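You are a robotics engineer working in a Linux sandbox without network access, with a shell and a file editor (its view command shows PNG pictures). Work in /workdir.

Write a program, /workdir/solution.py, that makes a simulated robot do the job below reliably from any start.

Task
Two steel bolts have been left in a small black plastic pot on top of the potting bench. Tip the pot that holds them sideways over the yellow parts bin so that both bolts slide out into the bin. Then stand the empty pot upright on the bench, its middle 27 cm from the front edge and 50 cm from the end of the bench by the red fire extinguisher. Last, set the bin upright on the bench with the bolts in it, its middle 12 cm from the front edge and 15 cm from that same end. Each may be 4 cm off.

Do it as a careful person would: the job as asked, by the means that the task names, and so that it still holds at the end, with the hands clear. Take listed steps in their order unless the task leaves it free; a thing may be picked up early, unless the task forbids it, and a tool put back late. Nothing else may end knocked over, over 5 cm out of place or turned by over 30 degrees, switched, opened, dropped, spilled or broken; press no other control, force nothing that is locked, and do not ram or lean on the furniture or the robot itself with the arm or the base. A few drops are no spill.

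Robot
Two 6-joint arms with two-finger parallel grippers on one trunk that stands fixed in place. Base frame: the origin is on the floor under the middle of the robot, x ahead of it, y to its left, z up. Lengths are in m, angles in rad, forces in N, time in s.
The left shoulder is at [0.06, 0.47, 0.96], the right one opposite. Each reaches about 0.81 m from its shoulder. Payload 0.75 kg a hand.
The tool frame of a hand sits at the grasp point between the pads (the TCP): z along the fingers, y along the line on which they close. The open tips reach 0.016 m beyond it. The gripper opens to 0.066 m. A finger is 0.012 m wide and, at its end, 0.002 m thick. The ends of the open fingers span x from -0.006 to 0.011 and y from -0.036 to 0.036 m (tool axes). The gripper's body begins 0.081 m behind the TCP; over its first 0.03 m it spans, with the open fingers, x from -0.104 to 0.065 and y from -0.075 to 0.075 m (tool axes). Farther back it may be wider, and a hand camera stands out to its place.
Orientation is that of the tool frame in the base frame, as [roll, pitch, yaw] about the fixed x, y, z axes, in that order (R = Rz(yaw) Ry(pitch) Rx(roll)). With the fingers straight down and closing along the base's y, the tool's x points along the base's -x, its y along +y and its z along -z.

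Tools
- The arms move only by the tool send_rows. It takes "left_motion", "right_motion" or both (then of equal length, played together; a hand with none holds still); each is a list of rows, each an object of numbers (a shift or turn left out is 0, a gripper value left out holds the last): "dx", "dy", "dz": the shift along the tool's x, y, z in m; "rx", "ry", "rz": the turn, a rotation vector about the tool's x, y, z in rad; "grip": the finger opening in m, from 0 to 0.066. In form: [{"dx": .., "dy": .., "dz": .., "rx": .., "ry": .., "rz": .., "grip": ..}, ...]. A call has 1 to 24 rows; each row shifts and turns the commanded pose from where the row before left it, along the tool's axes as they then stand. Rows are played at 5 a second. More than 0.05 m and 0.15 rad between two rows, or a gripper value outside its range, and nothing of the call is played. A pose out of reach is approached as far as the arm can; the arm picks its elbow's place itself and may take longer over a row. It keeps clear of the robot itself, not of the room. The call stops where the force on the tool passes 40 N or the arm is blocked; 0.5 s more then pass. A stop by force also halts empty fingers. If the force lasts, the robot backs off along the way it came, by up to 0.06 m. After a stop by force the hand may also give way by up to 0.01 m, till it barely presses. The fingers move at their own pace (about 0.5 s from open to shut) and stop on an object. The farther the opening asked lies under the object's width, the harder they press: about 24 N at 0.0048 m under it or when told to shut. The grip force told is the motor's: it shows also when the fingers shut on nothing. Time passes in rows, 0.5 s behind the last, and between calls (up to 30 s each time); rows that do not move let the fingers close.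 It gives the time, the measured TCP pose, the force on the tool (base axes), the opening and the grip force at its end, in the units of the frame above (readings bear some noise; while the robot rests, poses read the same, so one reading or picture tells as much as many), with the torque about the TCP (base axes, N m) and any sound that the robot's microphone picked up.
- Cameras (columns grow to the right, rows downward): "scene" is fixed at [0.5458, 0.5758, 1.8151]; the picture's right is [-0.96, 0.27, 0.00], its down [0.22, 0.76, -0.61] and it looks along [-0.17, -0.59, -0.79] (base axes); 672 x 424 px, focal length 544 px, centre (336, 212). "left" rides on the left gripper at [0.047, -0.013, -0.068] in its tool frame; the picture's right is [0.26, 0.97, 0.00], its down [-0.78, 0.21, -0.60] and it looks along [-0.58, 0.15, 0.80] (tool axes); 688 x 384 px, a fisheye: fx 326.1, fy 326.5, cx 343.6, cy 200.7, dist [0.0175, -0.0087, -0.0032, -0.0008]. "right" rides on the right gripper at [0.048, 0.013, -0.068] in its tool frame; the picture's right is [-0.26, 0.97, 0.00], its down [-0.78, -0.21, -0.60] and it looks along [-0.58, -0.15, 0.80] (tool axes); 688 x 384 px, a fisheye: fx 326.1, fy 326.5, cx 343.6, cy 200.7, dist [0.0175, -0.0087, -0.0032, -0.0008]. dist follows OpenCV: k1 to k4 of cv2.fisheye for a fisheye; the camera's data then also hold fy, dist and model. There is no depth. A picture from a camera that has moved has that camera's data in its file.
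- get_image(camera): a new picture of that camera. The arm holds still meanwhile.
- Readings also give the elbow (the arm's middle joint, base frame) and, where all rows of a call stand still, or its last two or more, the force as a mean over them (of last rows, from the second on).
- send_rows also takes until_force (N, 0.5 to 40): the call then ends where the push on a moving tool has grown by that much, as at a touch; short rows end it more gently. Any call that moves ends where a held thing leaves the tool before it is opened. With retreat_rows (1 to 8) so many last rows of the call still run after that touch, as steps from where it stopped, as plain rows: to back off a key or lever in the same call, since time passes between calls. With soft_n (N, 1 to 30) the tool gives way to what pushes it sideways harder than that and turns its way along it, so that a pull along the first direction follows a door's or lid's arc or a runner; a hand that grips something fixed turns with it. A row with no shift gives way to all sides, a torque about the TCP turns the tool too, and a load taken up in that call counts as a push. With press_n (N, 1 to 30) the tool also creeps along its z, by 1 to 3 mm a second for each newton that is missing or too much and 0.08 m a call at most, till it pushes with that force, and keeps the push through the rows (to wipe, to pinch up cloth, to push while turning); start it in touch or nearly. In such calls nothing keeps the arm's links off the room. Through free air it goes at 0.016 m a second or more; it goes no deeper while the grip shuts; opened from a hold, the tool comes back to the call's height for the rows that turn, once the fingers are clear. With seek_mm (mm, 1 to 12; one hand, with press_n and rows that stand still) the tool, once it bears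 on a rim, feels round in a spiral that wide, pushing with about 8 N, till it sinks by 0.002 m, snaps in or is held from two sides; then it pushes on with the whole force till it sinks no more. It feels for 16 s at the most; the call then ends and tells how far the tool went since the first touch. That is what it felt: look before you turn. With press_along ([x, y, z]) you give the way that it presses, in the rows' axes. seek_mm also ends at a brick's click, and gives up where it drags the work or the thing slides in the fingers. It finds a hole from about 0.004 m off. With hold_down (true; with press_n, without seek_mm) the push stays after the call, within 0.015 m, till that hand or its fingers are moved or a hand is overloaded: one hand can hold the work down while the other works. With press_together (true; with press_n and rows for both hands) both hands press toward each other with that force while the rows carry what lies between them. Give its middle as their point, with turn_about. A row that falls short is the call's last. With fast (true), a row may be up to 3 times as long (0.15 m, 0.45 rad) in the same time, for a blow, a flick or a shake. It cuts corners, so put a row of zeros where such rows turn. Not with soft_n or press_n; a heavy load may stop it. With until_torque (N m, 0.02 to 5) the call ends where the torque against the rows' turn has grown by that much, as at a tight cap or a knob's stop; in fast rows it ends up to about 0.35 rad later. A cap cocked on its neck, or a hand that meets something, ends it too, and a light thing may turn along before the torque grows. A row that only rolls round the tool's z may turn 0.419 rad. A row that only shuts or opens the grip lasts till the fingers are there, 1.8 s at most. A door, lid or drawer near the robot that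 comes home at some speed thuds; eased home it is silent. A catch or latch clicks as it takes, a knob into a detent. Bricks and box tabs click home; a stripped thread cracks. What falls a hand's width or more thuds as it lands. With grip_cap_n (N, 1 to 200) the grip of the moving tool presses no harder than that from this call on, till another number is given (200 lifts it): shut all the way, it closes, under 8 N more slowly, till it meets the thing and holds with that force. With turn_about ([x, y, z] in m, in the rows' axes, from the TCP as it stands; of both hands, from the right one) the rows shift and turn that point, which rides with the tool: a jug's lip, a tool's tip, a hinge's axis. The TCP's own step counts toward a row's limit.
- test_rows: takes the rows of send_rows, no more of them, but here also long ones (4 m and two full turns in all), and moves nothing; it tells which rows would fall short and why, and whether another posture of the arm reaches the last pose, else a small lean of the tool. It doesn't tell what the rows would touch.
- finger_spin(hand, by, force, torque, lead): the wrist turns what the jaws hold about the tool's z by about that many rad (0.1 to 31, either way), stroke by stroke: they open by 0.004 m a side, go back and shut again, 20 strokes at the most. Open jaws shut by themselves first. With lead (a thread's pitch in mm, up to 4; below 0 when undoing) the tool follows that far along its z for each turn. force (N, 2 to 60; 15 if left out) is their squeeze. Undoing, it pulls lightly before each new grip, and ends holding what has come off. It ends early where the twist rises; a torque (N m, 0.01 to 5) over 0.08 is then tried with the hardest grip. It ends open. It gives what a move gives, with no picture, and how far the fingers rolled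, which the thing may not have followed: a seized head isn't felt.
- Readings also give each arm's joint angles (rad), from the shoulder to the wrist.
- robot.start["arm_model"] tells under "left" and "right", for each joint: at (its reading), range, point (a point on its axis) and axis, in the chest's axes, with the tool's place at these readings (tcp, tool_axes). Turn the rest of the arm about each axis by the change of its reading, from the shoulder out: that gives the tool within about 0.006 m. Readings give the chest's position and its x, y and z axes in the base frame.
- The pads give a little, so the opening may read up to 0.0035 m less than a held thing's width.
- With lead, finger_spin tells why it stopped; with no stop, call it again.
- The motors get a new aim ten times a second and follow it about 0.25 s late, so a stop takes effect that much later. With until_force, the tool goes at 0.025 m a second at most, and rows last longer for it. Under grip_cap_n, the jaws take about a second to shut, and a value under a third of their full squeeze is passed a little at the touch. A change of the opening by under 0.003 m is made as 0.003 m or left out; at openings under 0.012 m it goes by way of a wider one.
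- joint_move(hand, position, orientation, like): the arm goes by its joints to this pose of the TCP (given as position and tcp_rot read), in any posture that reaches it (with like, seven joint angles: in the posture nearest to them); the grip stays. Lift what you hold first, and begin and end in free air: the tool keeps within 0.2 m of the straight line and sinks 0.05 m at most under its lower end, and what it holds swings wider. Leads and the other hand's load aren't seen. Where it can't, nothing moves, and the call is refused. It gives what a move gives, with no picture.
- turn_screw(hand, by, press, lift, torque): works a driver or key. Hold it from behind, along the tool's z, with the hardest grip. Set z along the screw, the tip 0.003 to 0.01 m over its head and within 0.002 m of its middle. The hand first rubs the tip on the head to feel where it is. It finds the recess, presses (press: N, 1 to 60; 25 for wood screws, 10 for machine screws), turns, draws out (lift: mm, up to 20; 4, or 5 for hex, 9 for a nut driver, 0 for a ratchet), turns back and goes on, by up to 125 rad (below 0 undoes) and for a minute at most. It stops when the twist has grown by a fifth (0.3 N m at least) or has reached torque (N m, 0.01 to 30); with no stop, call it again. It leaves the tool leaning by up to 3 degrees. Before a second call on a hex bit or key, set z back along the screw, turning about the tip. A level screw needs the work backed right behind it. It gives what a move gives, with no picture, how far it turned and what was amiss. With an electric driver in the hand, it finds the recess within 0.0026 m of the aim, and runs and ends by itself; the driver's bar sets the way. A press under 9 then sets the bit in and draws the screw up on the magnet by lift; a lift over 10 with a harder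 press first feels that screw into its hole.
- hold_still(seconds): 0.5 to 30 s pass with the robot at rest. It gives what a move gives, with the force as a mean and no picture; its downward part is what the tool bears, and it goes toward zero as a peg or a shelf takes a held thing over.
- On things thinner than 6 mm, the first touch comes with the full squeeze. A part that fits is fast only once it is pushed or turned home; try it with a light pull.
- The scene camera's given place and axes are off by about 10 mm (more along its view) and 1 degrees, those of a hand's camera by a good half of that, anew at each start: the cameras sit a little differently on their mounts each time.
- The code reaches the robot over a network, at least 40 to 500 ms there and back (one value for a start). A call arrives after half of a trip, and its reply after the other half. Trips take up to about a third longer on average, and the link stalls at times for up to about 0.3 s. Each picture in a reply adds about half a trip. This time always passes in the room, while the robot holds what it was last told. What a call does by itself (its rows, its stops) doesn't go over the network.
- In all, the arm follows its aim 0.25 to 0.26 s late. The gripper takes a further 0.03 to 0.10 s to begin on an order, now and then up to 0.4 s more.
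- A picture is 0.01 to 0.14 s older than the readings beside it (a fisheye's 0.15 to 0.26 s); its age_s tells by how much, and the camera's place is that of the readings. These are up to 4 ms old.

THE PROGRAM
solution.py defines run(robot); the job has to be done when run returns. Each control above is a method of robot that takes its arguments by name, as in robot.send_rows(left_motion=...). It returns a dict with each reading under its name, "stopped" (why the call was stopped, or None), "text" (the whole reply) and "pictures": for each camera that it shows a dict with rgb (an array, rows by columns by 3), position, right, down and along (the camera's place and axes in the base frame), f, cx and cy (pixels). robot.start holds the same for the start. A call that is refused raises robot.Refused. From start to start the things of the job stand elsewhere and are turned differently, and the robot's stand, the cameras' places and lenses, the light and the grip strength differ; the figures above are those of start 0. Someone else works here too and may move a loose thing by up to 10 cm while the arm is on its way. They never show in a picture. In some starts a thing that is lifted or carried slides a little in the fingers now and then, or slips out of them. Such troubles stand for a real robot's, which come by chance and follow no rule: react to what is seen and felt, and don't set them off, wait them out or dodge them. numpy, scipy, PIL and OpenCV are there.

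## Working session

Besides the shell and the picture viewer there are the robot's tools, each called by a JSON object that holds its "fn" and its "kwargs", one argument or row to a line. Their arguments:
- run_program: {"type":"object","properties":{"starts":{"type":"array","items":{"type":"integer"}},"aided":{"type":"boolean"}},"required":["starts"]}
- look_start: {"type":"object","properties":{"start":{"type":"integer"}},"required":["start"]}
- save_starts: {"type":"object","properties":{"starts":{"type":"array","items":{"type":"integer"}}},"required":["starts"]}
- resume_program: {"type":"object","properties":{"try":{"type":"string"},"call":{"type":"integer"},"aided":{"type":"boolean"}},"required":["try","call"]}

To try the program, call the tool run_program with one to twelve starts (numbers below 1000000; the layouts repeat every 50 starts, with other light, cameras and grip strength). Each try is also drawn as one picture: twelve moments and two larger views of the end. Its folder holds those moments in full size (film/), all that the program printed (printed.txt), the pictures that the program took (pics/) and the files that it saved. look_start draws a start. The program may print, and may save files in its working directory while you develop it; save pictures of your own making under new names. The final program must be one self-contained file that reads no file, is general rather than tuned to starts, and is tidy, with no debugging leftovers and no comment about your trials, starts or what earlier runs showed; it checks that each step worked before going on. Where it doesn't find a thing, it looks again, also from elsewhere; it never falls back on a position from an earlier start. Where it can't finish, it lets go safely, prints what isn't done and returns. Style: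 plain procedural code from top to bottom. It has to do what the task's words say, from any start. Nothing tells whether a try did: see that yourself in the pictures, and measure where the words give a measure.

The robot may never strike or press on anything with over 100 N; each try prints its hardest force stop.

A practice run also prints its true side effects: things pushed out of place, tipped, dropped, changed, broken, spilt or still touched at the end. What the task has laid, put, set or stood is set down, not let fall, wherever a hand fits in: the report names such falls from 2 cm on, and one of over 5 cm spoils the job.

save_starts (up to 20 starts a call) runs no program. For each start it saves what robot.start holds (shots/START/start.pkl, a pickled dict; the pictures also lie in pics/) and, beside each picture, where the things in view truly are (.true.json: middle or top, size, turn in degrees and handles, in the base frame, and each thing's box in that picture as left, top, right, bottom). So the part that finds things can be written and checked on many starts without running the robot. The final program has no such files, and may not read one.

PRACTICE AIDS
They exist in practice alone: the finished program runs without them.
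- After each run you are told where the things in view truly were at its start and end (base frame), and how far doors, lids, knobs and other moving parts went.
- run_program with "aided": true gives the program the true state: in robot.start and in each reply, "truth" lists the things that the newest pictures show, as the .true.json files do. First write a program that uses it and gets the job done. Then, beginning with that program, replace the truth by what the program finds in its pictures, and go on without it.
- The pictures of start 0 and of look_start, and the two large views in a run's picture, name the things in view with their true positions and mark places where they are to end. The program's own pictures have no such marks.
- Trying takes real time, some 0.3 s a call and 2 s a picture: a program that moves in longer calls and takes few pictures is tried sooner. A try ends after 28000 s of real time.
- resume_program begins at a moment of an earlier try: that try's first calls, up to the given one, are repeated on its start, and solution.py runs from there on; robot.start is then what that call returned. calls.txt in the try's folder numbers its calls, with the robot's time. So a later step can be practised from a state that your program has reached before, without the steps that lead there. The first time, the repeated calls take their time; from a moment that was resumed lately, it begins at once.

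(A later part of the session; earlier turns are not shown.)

View /tmp/m0.png

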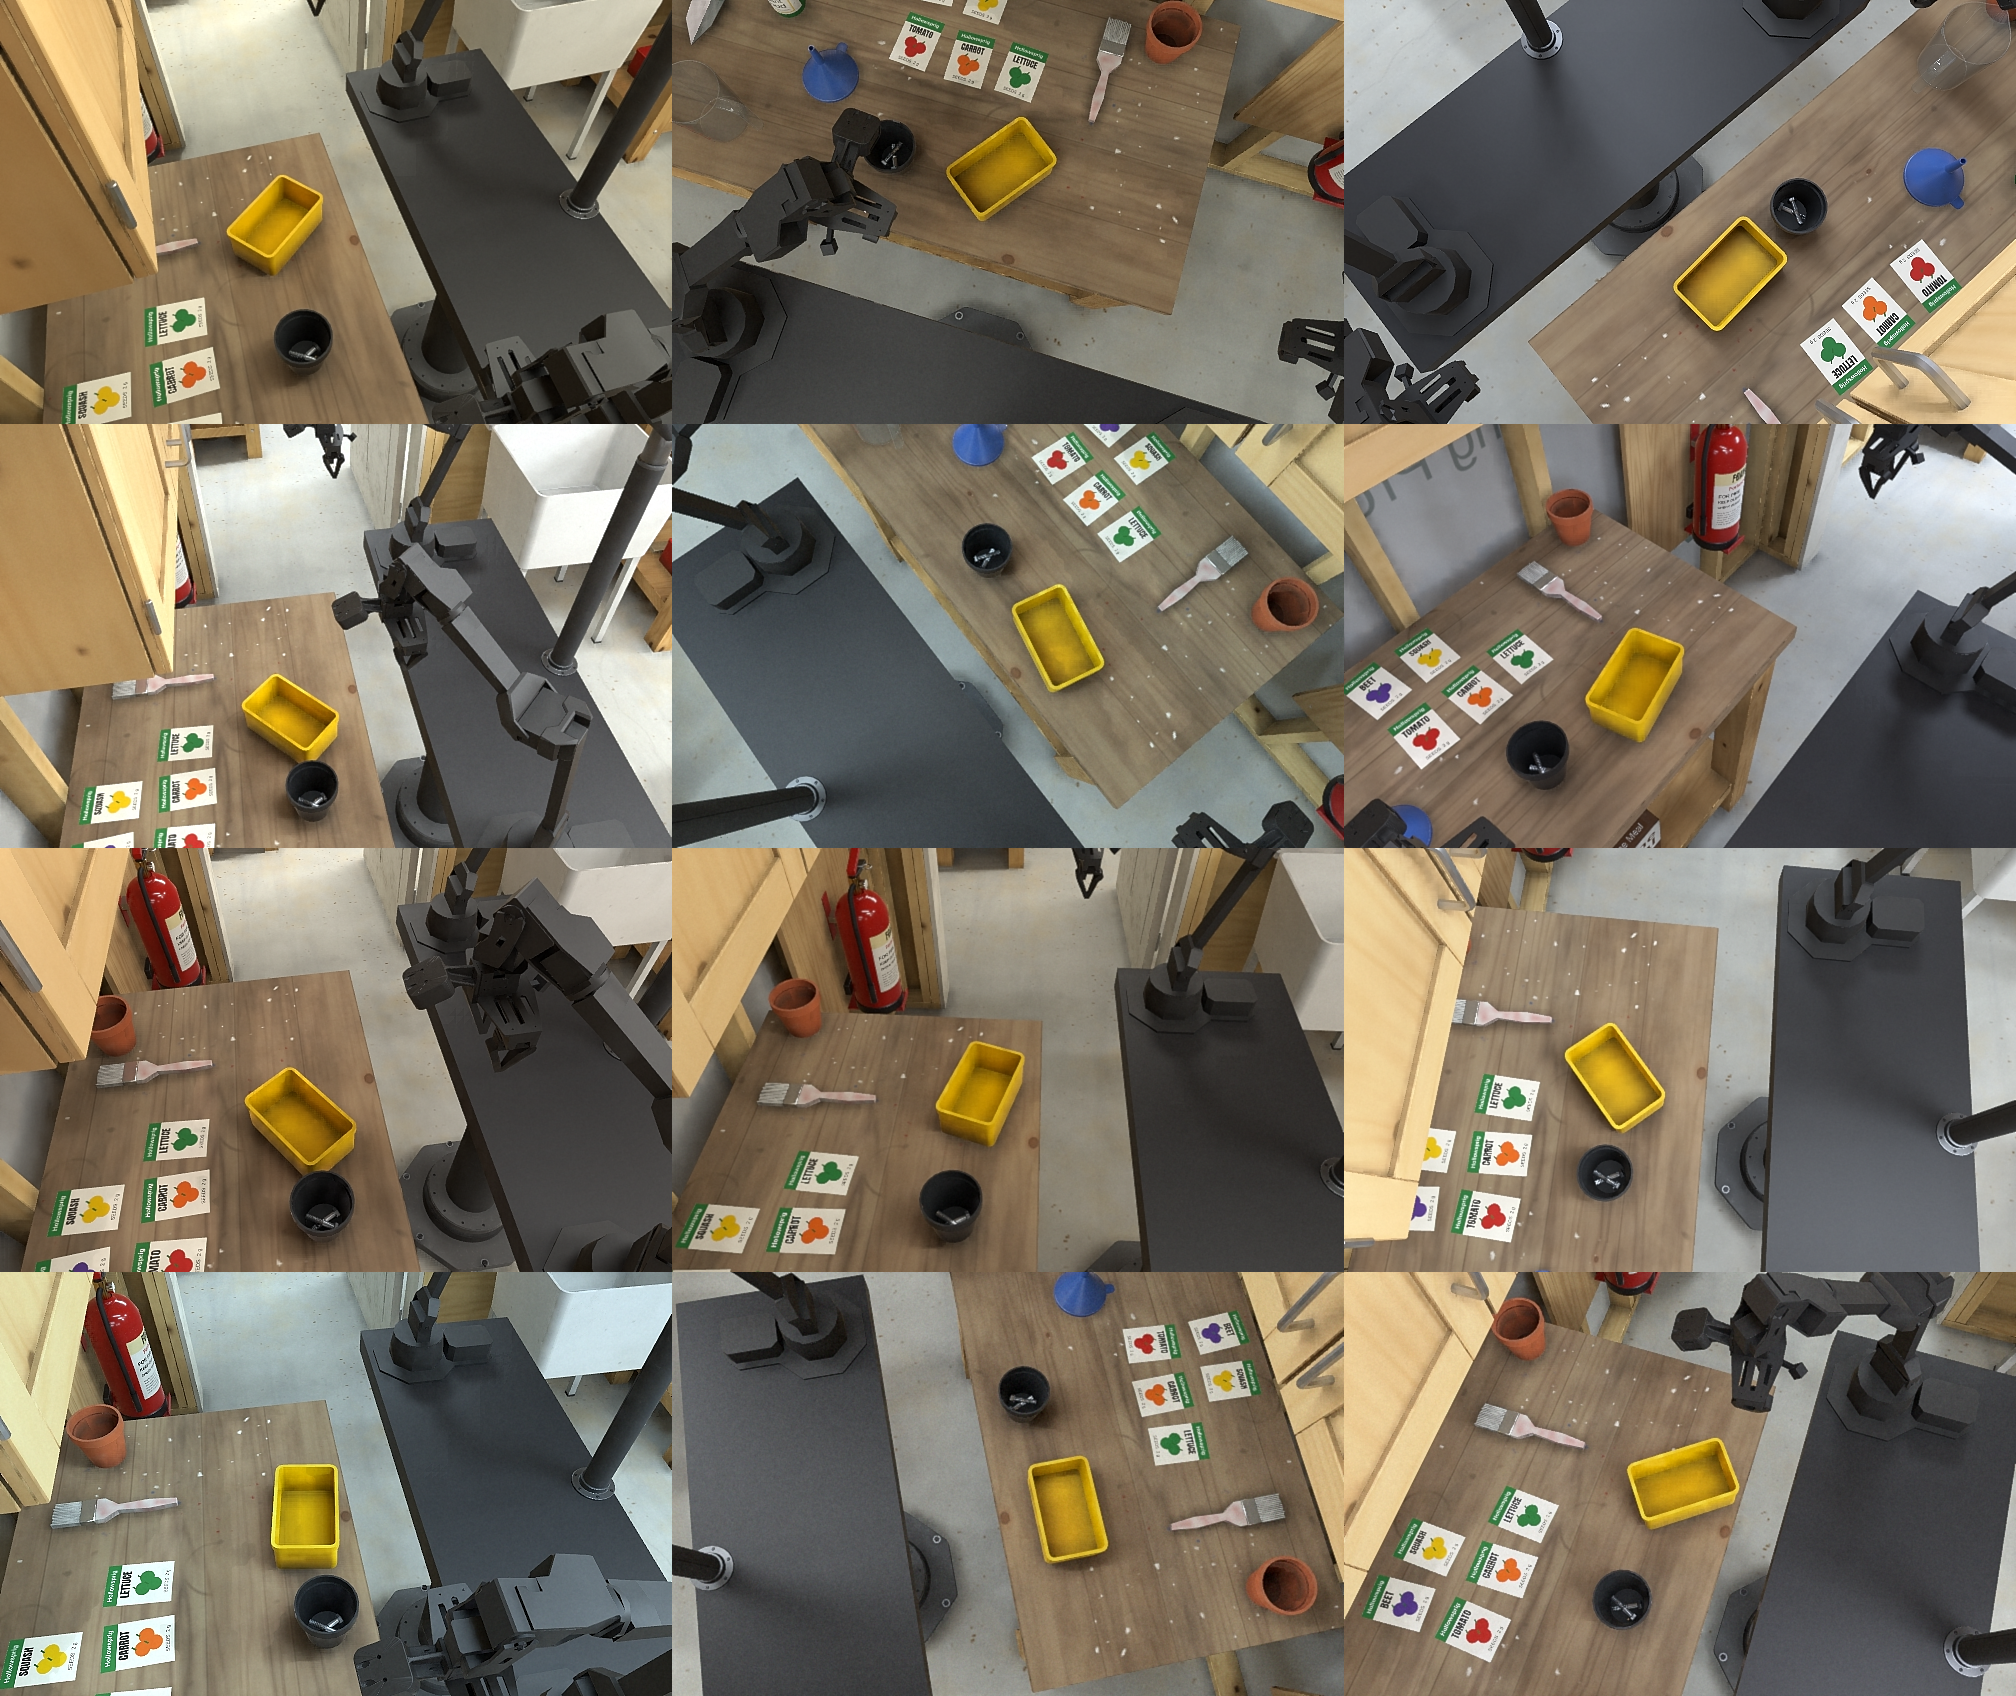

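View /tmp/m1.png

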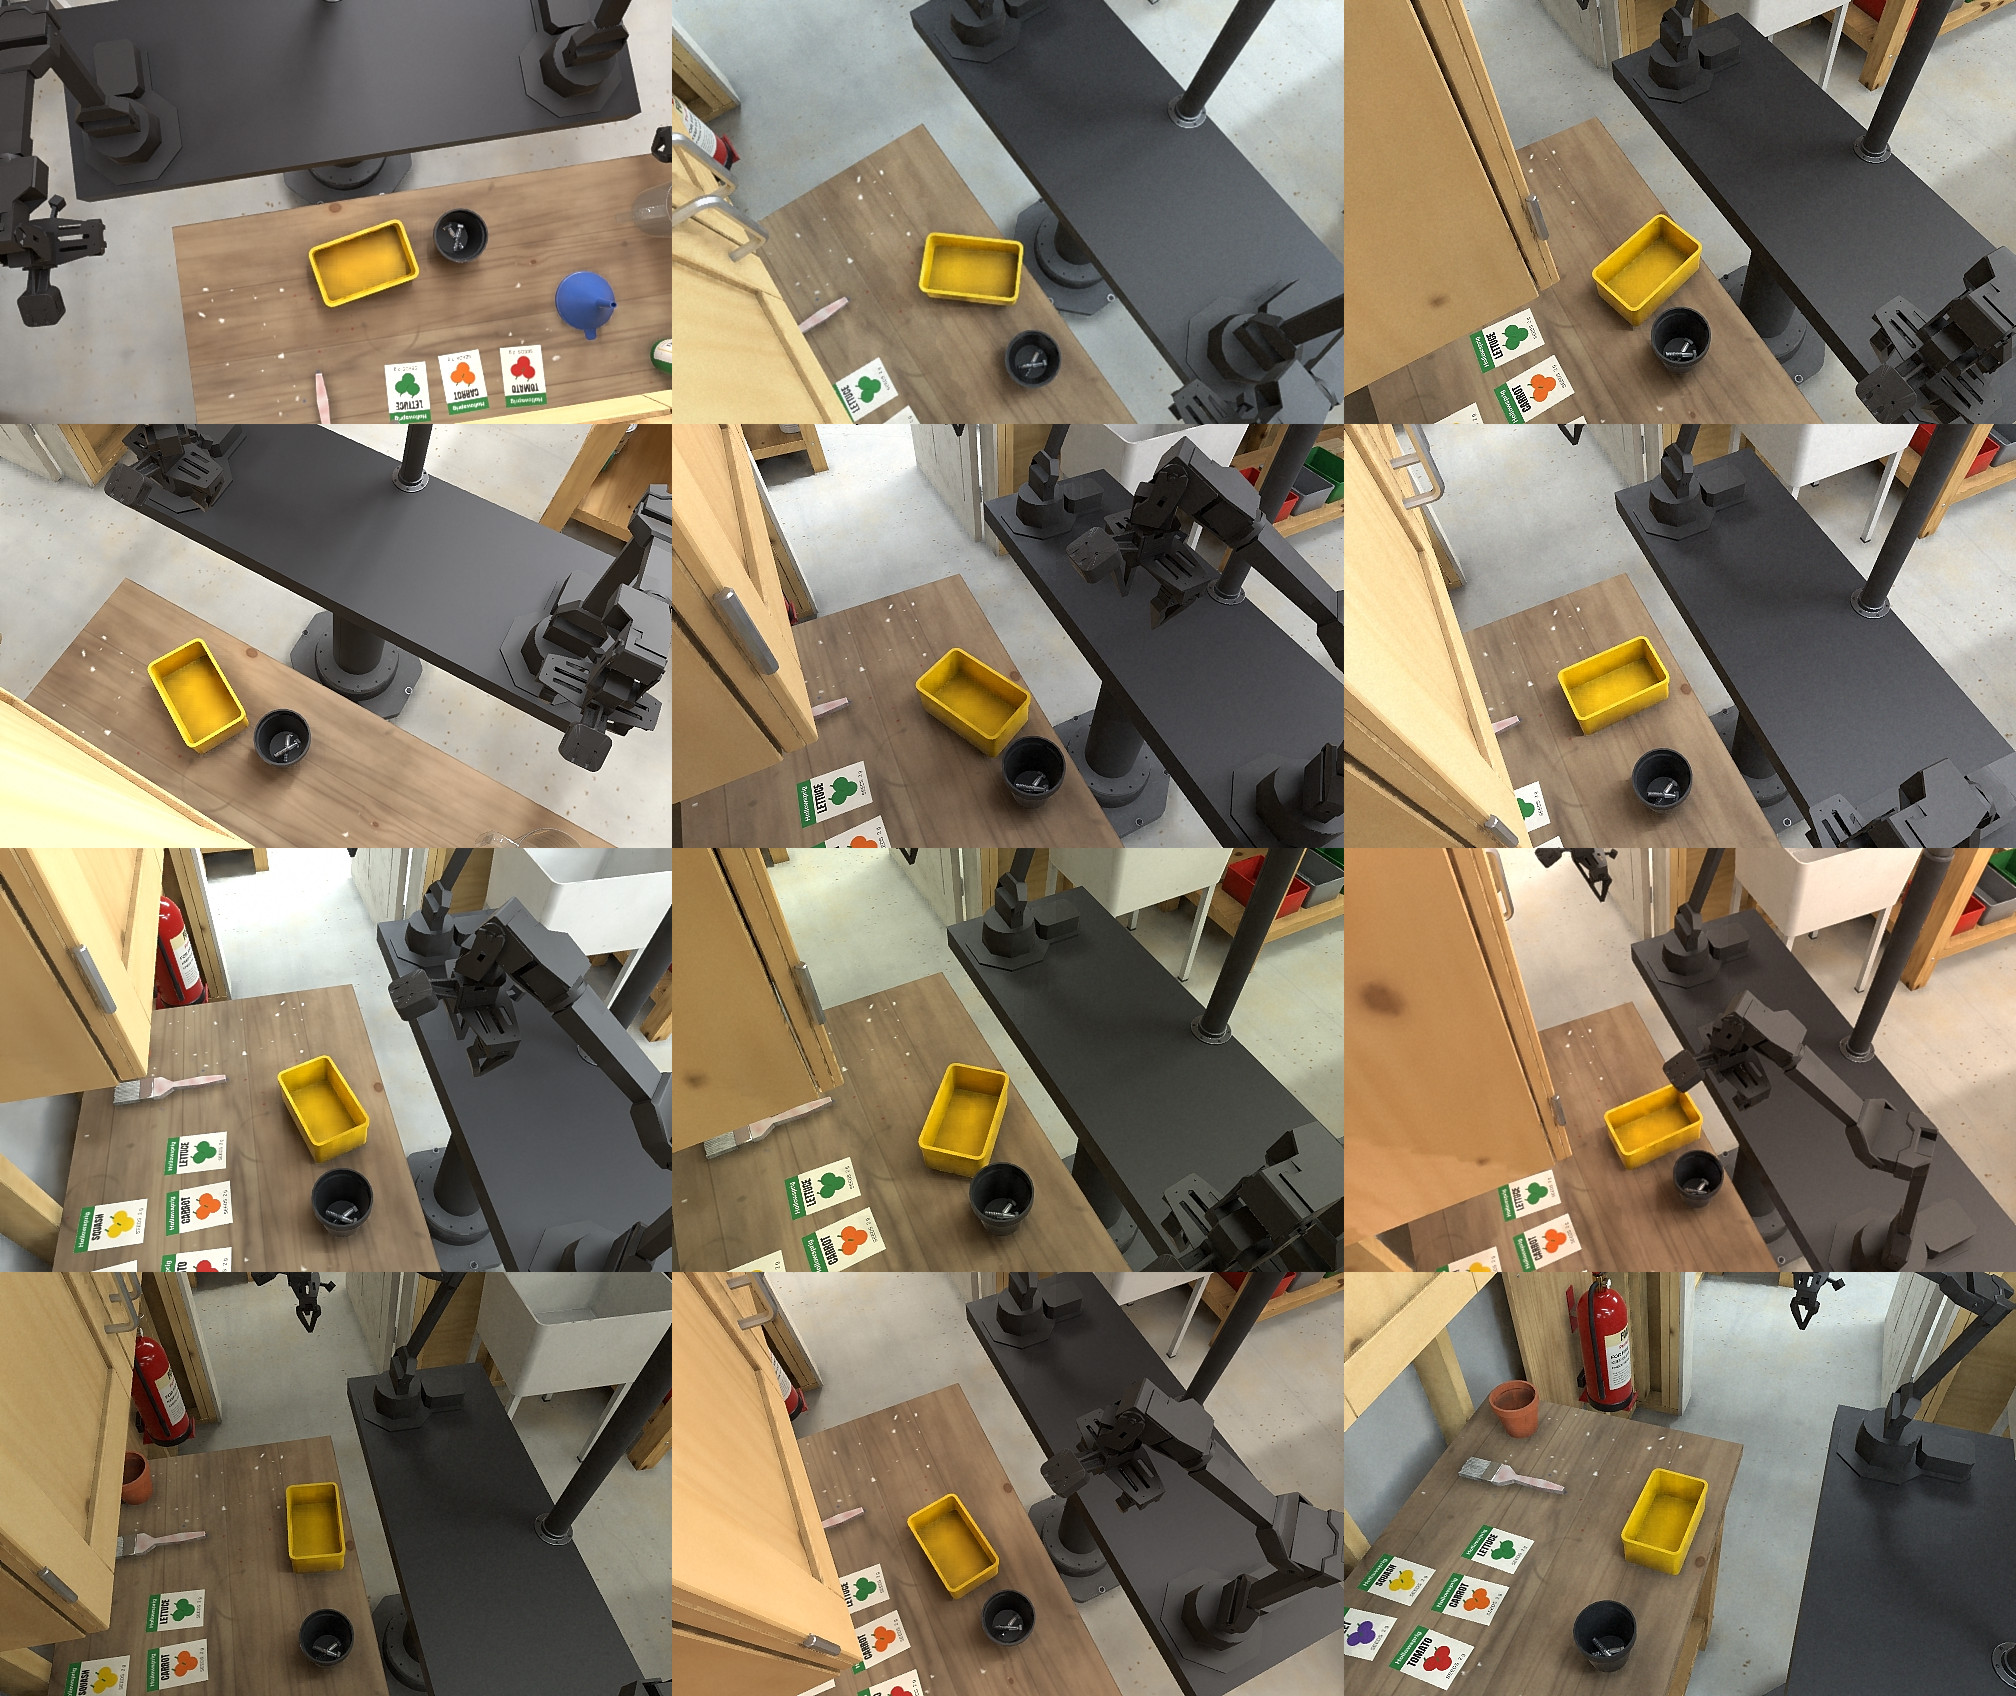

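View /tmp/m2.png

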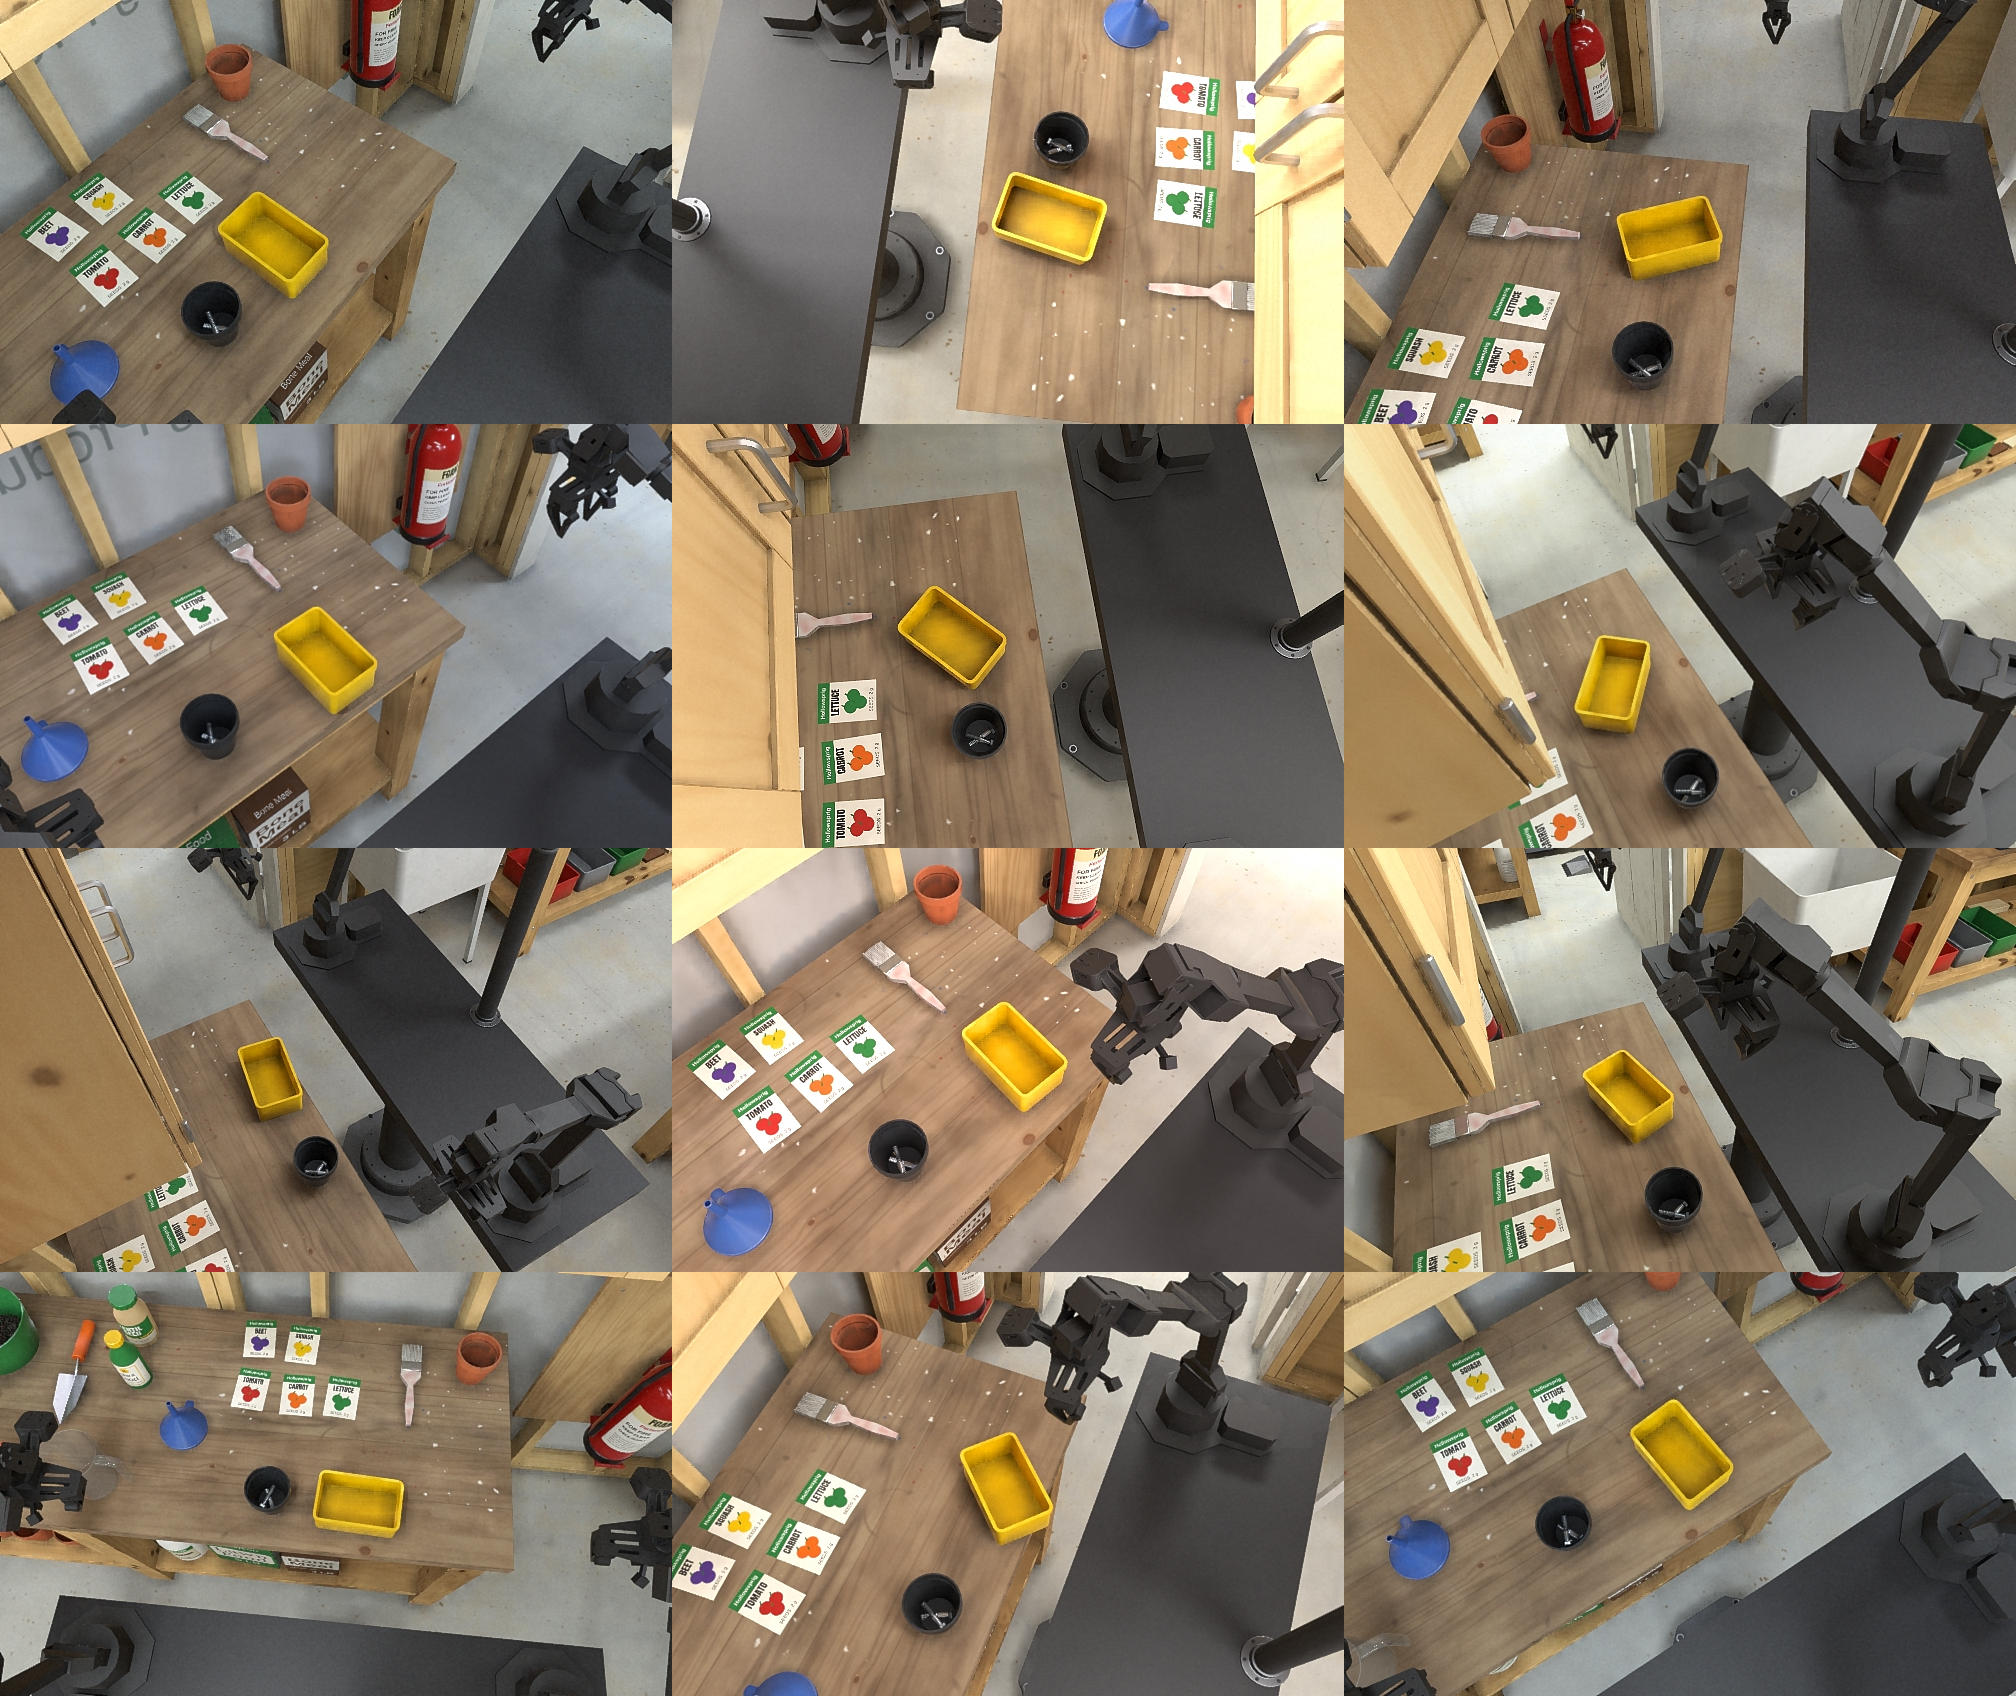

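View /tmp/m3.png

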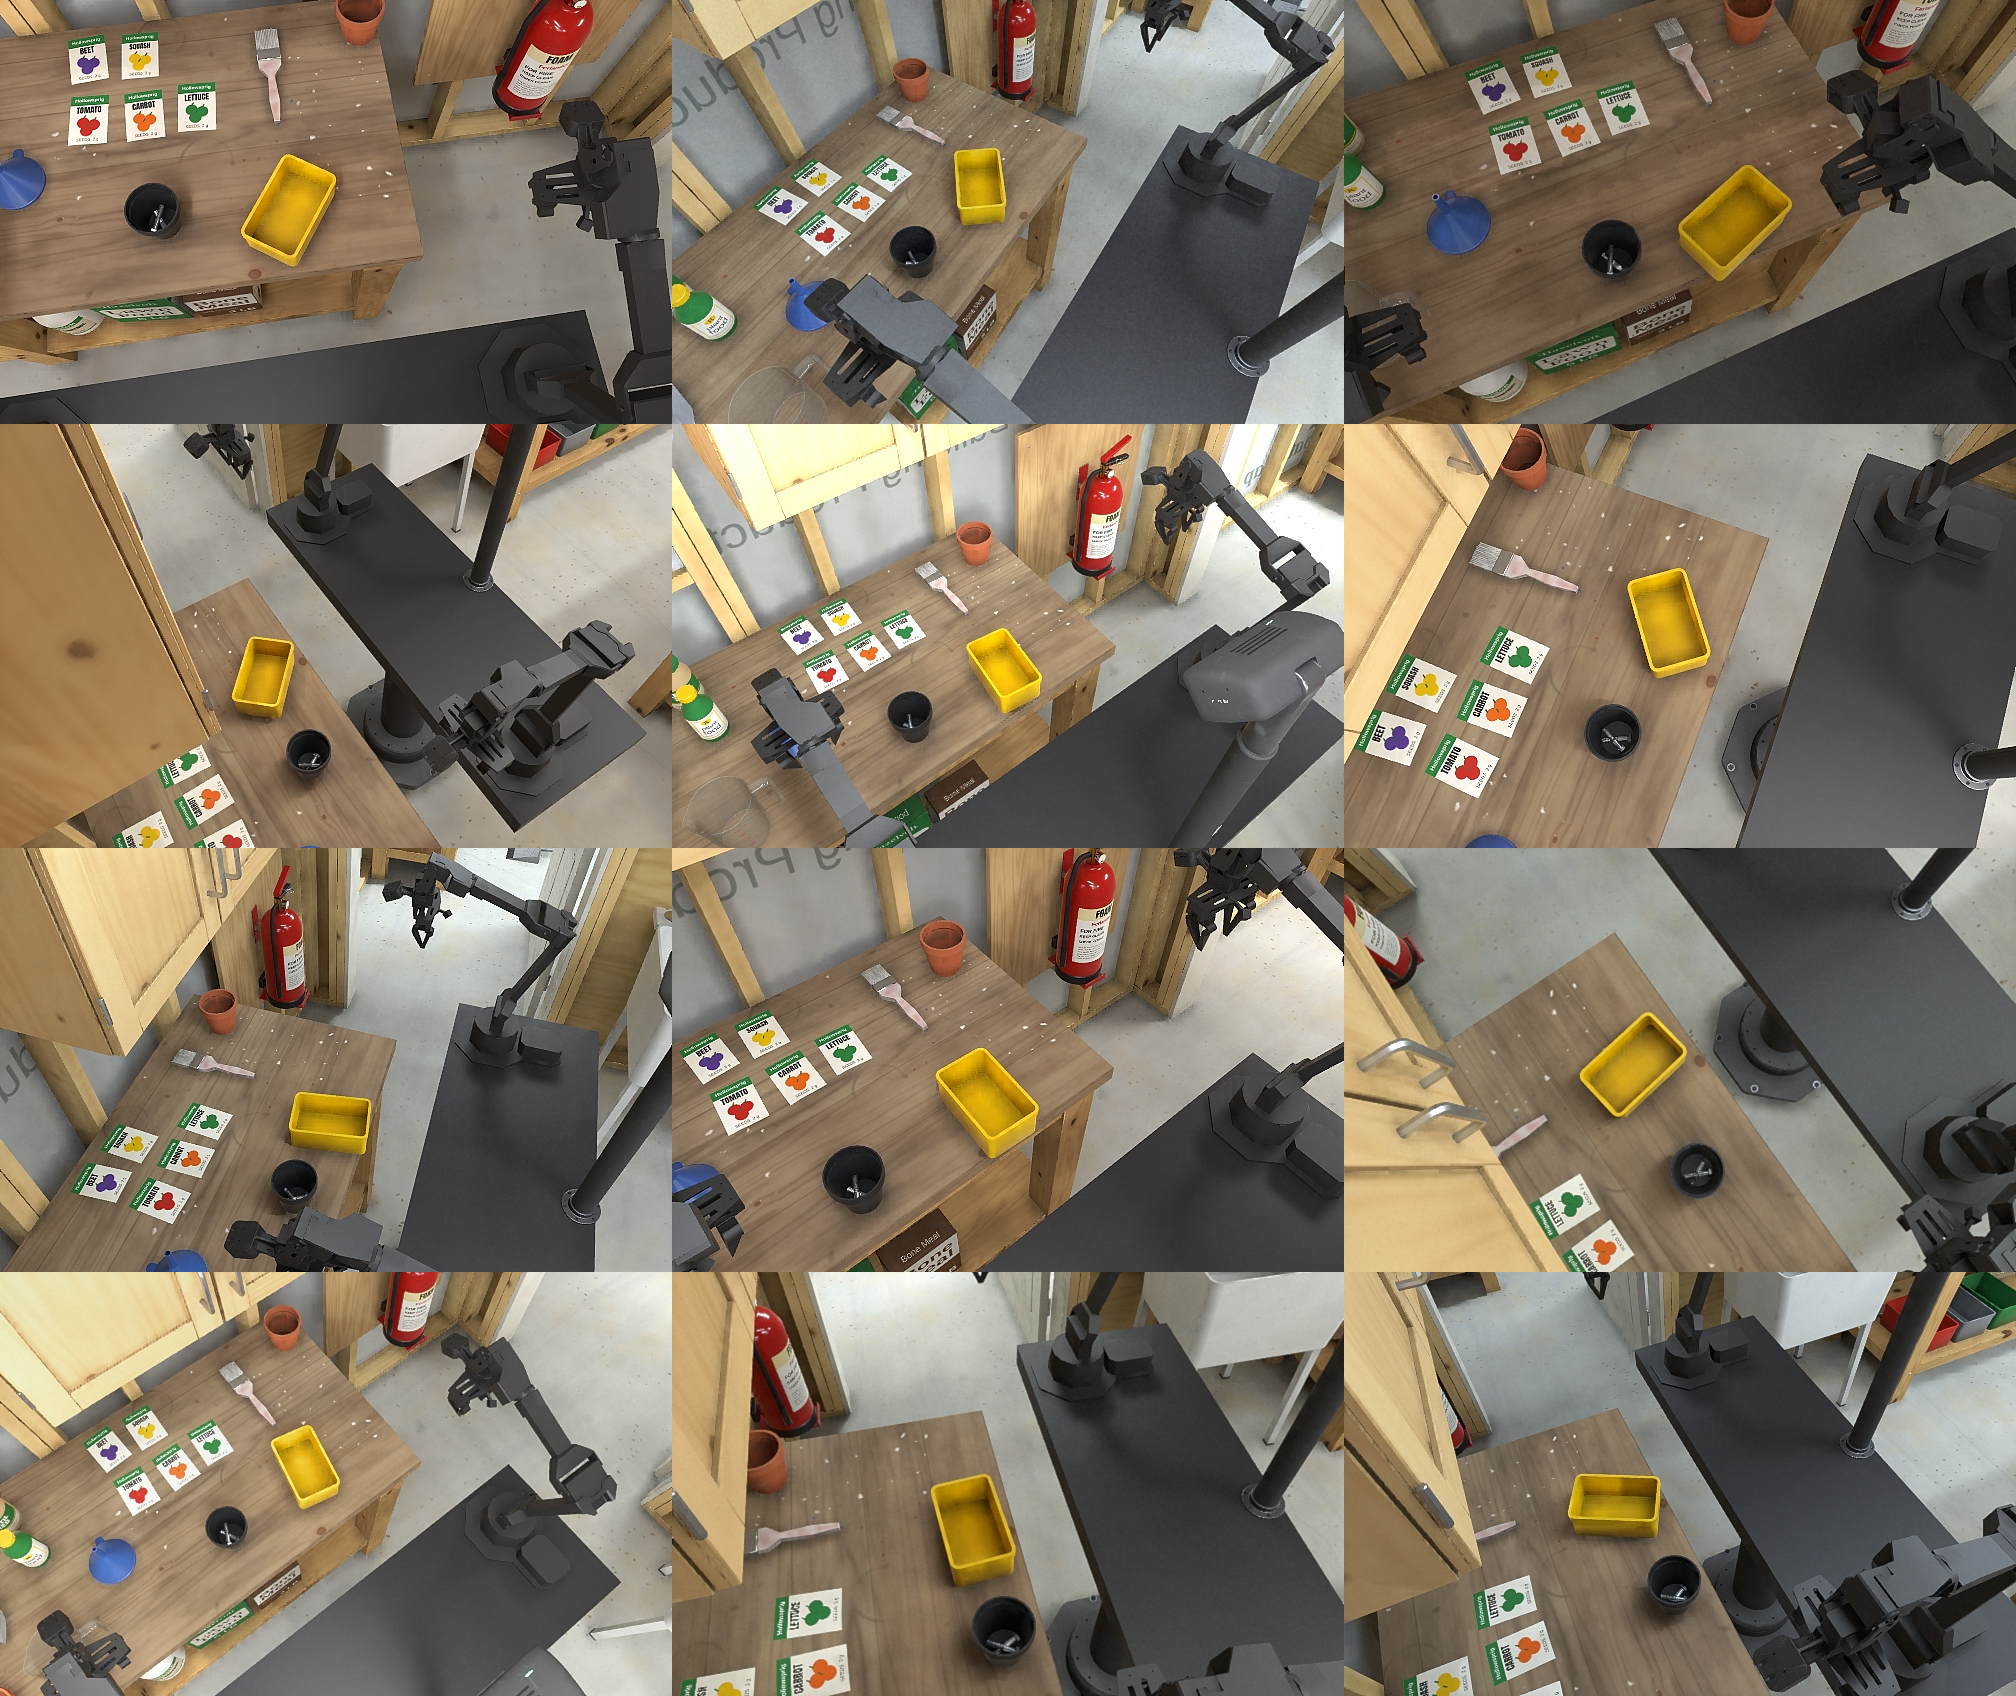

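```bash
cd /workdir; cat > solution.py <<'E'
import numpy as np, time, pickle
from scipy.spatial.transform import Rotation as Rot
def show(tag,r):
    print('##',tag, 'keys',[k for k in r if k not in('text',)], 'pics',list(r.get('pictures',{})))
    print(r['text'])
def run(robot):
    print([a for a in dir(robot) if not a.startswith('_')])
    r=robot.send_rows(left_motion=[{'dz':-0.02}]*2); show('up',r)
    for i in range(3):
        r=robot.send_rows(left_motion=[{}]*2); print(r['clock'],r['left_position'],r['left_tcp_rot'])
    r=robot.send_rows(left_motion=[{'dx':-0.02,'dy':-0.03}]*8); print(r['clock'],r['left_position'],r['left_tcp_rot'])
    for i in range(3):
        r=robot.send_rows(left_motion=[{'dx':0.001}]); print(r['clock'],r['left_position'],r['left_tcp_rot'])
    r=robot.test_rows(left_motion=[{'dx':-0.4}]); show('test',r)
    r=robot.test_rows(left_motion=[{'rz':2.5}]); print(r)
    r=robot.get_image(camera='left'); show('img',r)
    r=robot.hold_still(seconds=0.5); show('hold',r)
    r=robot.joint_move(hand='left',position=[0.4,0.3,1.1],orientation=[3.14,-0.6,3.14]); show('jm',r)
    r=robot.send_rows(left_motion=[{'grip':0.0}]); print(r['clock'],r['left_position'],r['left_tcp_rot'],r['left_gripper_width'],r['left_gripper_force'])
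    r=robot.get_image(camera='left');r=robot.get_image(camera='scene')
    print(r.get('truth'))
E
```

```text
(no output)
```

{"fn": "run_program", "kwargs": {
  "starts": [0],
  "aided": true
}}

```text
start 0: the program crashed; ended at 11 s after 13 calls; force stops 0; side effects: none; picture: runs/005_start0/film.png
truly, at the start (base frame, m): nursery pot middle [0.493, 0.203, 0.926], turned 0.0 degrees; parts bin middle [0.482, -0.075, 0.917], turned 131.0 degrees; medium hex bolt middle [0.492, 0.206, 0.893], turned 26.0 degrees; medium hex bolt middle [0.497, 0.211, 0.902], turned -24.0 degrees; potting bench top top [0.63, 0.72, 0.88], turned 0.0 degrees; measuring jug middle [0.44, 0.6, 0.952], turned -90.0 degrees; funnel middle [0.6, 0.44, 0.942], turned 0.0 degrees; clay pot middle [0.43, 0.8, 0.927], turned 0.0 degrees
truly, at the end (base frame, m): nursery pot middle [0.493, 0.203, 0.926], turned 0.0 degrees; parts bin middle [0.482, -0.075, 0.917], turned 131.0 degrees; medium hex bolt middle [0.492, 0.206, 0.893], turned 26.0 degrees; medium hex bolt middle [0.497, 0.211, 0.902], turned -24.0 degrees; funnel middle [0.6, 0.44, 0.942], turned 0.0 degrees; measuring jug middle [0.44, 0.6, 0.952], turned -90.0 degrees; tomato seed packet middle [0.716, 0.295, 0.881], its own corners [[0.662, 0.339, 0.88], [0.656, 0.259, 0.88], [0.771, 0.251, 0.88], [0.776, 0.331, 0.88]], 100% lying open; carrot seed packet middle [0.71, 0.178, 0.881], its own corners [[0.652, 0.217, 0.88], [0.653, 0.137, 0.88], [0.768, 0.139, 0.88], [0.767, 0.219, 0.88]], 100% lying open
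.259, 0.88], [0.771, 0.251, 0.88], [0.776, 0.331, 0.88]], 'lies_open': 1.0}, {'name': 'carrot seed packet', 'centre': [0.71, 0.178, 0.881], 'corners': [[0.767, 0.219, 0.88], [0.652, 0.217, 0.88], [0.653, 0.137, 0.88], [0.768, 0.139, 0.88]], 'top_z': 0.882, 'own_corners': [[0.652, 0.217, 0.88], [0.653, 0.137, 0.88], [0.768, 0.139, 0.88], [0.767, 0.219, 0.88]], 'lies_open': 1.0}, {'name': 'plant food cap', 'centre': [0.72, 0.58, 1.038], 'size': [0.037, 0.037, 0.016], 'yaw': -90.0, 'tilt': 0, 'foot_top_z': [1.03, 1.046]}], 'pictures': {}}
## img keys ['stopped', 'taken', 'truth', 'pictures'] pics ['left']
taken
## hold keys ['stopped', 'clock', 'left_position', 'left_tcp_rot', 'left_contact_force', 'left_mean force', 'left_torque', 'left_gripper_width', 'left_gripper_force', 'left_joint angles', 'left_elbow', 'right_position', 'right_tcp_rot', 'right_contact_force', 'right_mean force', 'right_torque', 'right_gripper_width', 'right_gripper_force', 'right_joint angles', 'right_elbow', 'chest position', 'chest axes', 'truth', 'pictures'] pics []
clock: 10.7
left_position: [0.4217, 0.2863, 1.1876]
left_tcp_rot: [3.133, -0.014, 3.138]
left_contact_force: [12.3, -6.1, 12.6]
left_mean force: [13.26, -6.06, 13.29]
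left_torque: [0.06, 0.36, -0.08]
left_gripper_width: 0.0659
left_gripper_force: 0.1
left_joint angles: [0.471, 0.351, 0.0, 0.632, -0.002, 2.175, 0.464]
left_elbow: [0.2021, 0.398, 1.2213]
right_position: [0.3001, -0.4695, 1.1588]
right_tcp_rot: [3.142, -0.005, -3.138]
right_contact_force: [-0.4, 0.0, -0.8]
right_mean force: [-0.55, -0.96, -0.95]
right_torque: [0.07, -0.22, 0.06]
right_gripper_width: 0.0659
right_gripper_force: 0.0
right_joint angles: [0.002, -0.337, 0.0, 1.583, 0.0, 1.902, -0.003]
right_elbow: [0.0172, -0.4701, 1.2629]
chest position: [-0.0, -0.0001, 0.9598]
chest axes: [[1.0, 0.0, 0.0], [0.0, 1.0, 0.0], [0.0, 0.0, 1.0]]
Traceback (most recent call last):
  File "solution.py", line 18, in run
    r=robot.joint_move(hand='left',position=[0.4,0.3,1.1],orientation=[3.14,-0.6,3.14]); show('jm',r)
Refused: it found no way there; nothing moved
```

```bash
cd /workdir; ls runs/005_start0 runs/005_start0/*/ | tr '\n' ' '; cut -c1-420 runs/005_start0/printed.txt | grep -v '^right_\|^chest' | head -60; cut -c1-200 runs/005_start0/calls.txt
```

```text
runs/005_start0: calls.txt film film.png pics printed.txt solution.py  runs/005_start0/film/: 00_0s.png 01_0s.png 02_0s.png 03_6s.png 04_6s.png 05_6s.png 06_6s.png 07_6s.png 08_6s.png 09_11s.png 10_11s.png 11_11s.png  runs/005_start0/pics/: 000_left.json 000_left.png 000_right.json 000_right.png 000_scene.json 000_scene.png 012_left.json 012_left.png ['Refused', 'start']
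## up keys ['stopped', 'clock', 'left_position', 'left_tcp_rot', 'left_contact_force', 'left_torque', 'left_gripper_width', 'left_gripper_force', 'left_joint angles', 'left_elbow', 'right_position', 'right_tcp_rot', 'right_contact_force', 'right_torque', 'right_gripper_width', 'right_gripper_force', 'right_joint angles', 'right_elbow', "left joints allow a turn about the tool's z of", 'chest position', 'chest axes', 
clock: 1.0
left_position: [0.2998, 0.4704, 1.1964]
left_tcp_rot: [-3.142, -0.009, 3.142]
left_contact_force: [-7.6, 0.9, -12.1]
left_torque: [0.07, -0.31, 0.05]
left_gripper_width: 0.0659
left_gripper_force: 0.0
left_joint angles: [-0.002, -0.288, 0.0, 1.405, 0.002, 2.033, -0.003]
left_elbow: [0.0322, 0.4701, 1.2651]
left joints allow a turn about the tool's z of: [2.967, -2.967]
2.1 [0.3003, 0.4704, 1.1977] [-3.14, -0.007, 3.142]
3.1 [0.3003, 0.4705, 1.1979] [-3.14, -0.007, 3.142]
4.2 [0.3004, 0.4705, 1.1981] [-3.14, -0.007, 3.142]
6.3 [0.4217, 0.288, 1.1937] [3.138, -0.002, 3.138]
7.1 [0.4217, 0.288, 1.1938] [3.138, -0.002, 3.138]
8.2 [0.4216, 0.2879, 1.1922] [3.138, -0.005, 3.138]
9.0 [0.4217, 0.2864, 1.1878] [3.133, -0.014, 3.138]
## test keys ['stopped', 'left hand would fall short', 'truth', 'pictures'] pics []
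left hand would fall short: row 1 (row 1: joint 5 at its end (1 is at the shoulder); short by 0.391 m and 0.0 rad; no clear posture reaches the last pose from here)
{'stopped': None, 'text': 'every row is in reach', 'every row is in reach': '', 'truth': [{'name': 'nursery pot', 'centre': [0.493, 0.203, 0.926], 'size': [0.1, 0.1, 0.093], 'yaw': 0.0, 'tilt': 0, 'foot_top_z': [0.88, 0.973]}, {'name': 'parts bin', 'centre': [0.482, -0.075, 0.917], 'size': [0.11, 0.18, 0.075], 'yaw': 131.0, 'tilt': 0, 'foot_top_z': [0.88, 0.955]}, {'name': 'medium hex bolt', 'centre': [0.492, 0.206, 
## img keys ['stopped', 'taken', 'truth', 'pictures'] pics ['left']
taken
## hold keys ['stopped', 'clock', 'left_position', 'left_tcp_rot', 'left_contact_force', 'left_mean force', 'left_torque', 'left_gripper_width', 'left_gripper_force', 'left_joint angles', 'left_elbow', 'right_position', 'right_tcp_rot', 'right_contact_force', 'right_mean force', 'right_torque', 'right_gripper_width', 'right_gripper_force', 'right_joint angles', 'right_elbow', 'chest position', 'chest axes', 'truth', 
clock: 10.7
left_position: [0.4217, 0.2863, 1.1876]
left_tcp_rot: [3.133, -0.014, 3.138]
left_contact_force: [12.3, -6.1, 12.6]
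left_mean force: [13.26, -6.06, 13.29]
left_torque: [0.06, 0.36, -0.08]
left_gripper_width: 0.0659
left_gripper_force: 0.1
left_joint angles: [0.471, 0.351, 0.0, 0.632, -0.002, 2.175, 0.464]
left_elbow: [0.2021, 0.398, 1.2213]
Traceback (most recent call last):
  File "solution.py", line 18, in run
    r=robot.joint_move(hand='left',position=[0.4,0.3,1.1],orientation=[3.14,-0.6,3.14]); show('jm',r)
Refused: it found no way there; nothing moved
1 1.0 s send_rows
2 2.1 s send_rows
3 3.1 s send_rows
4 4.2 s send_rows
5 6.3 s send_rows
6 7.1 s send_rows
7 8.2 s send_rows
8 9.0 s send_rows
9 9.2 s test_rows
10 9.3 s test_rows
11 9.4 s get_image
12 10.7 s hold_still
```

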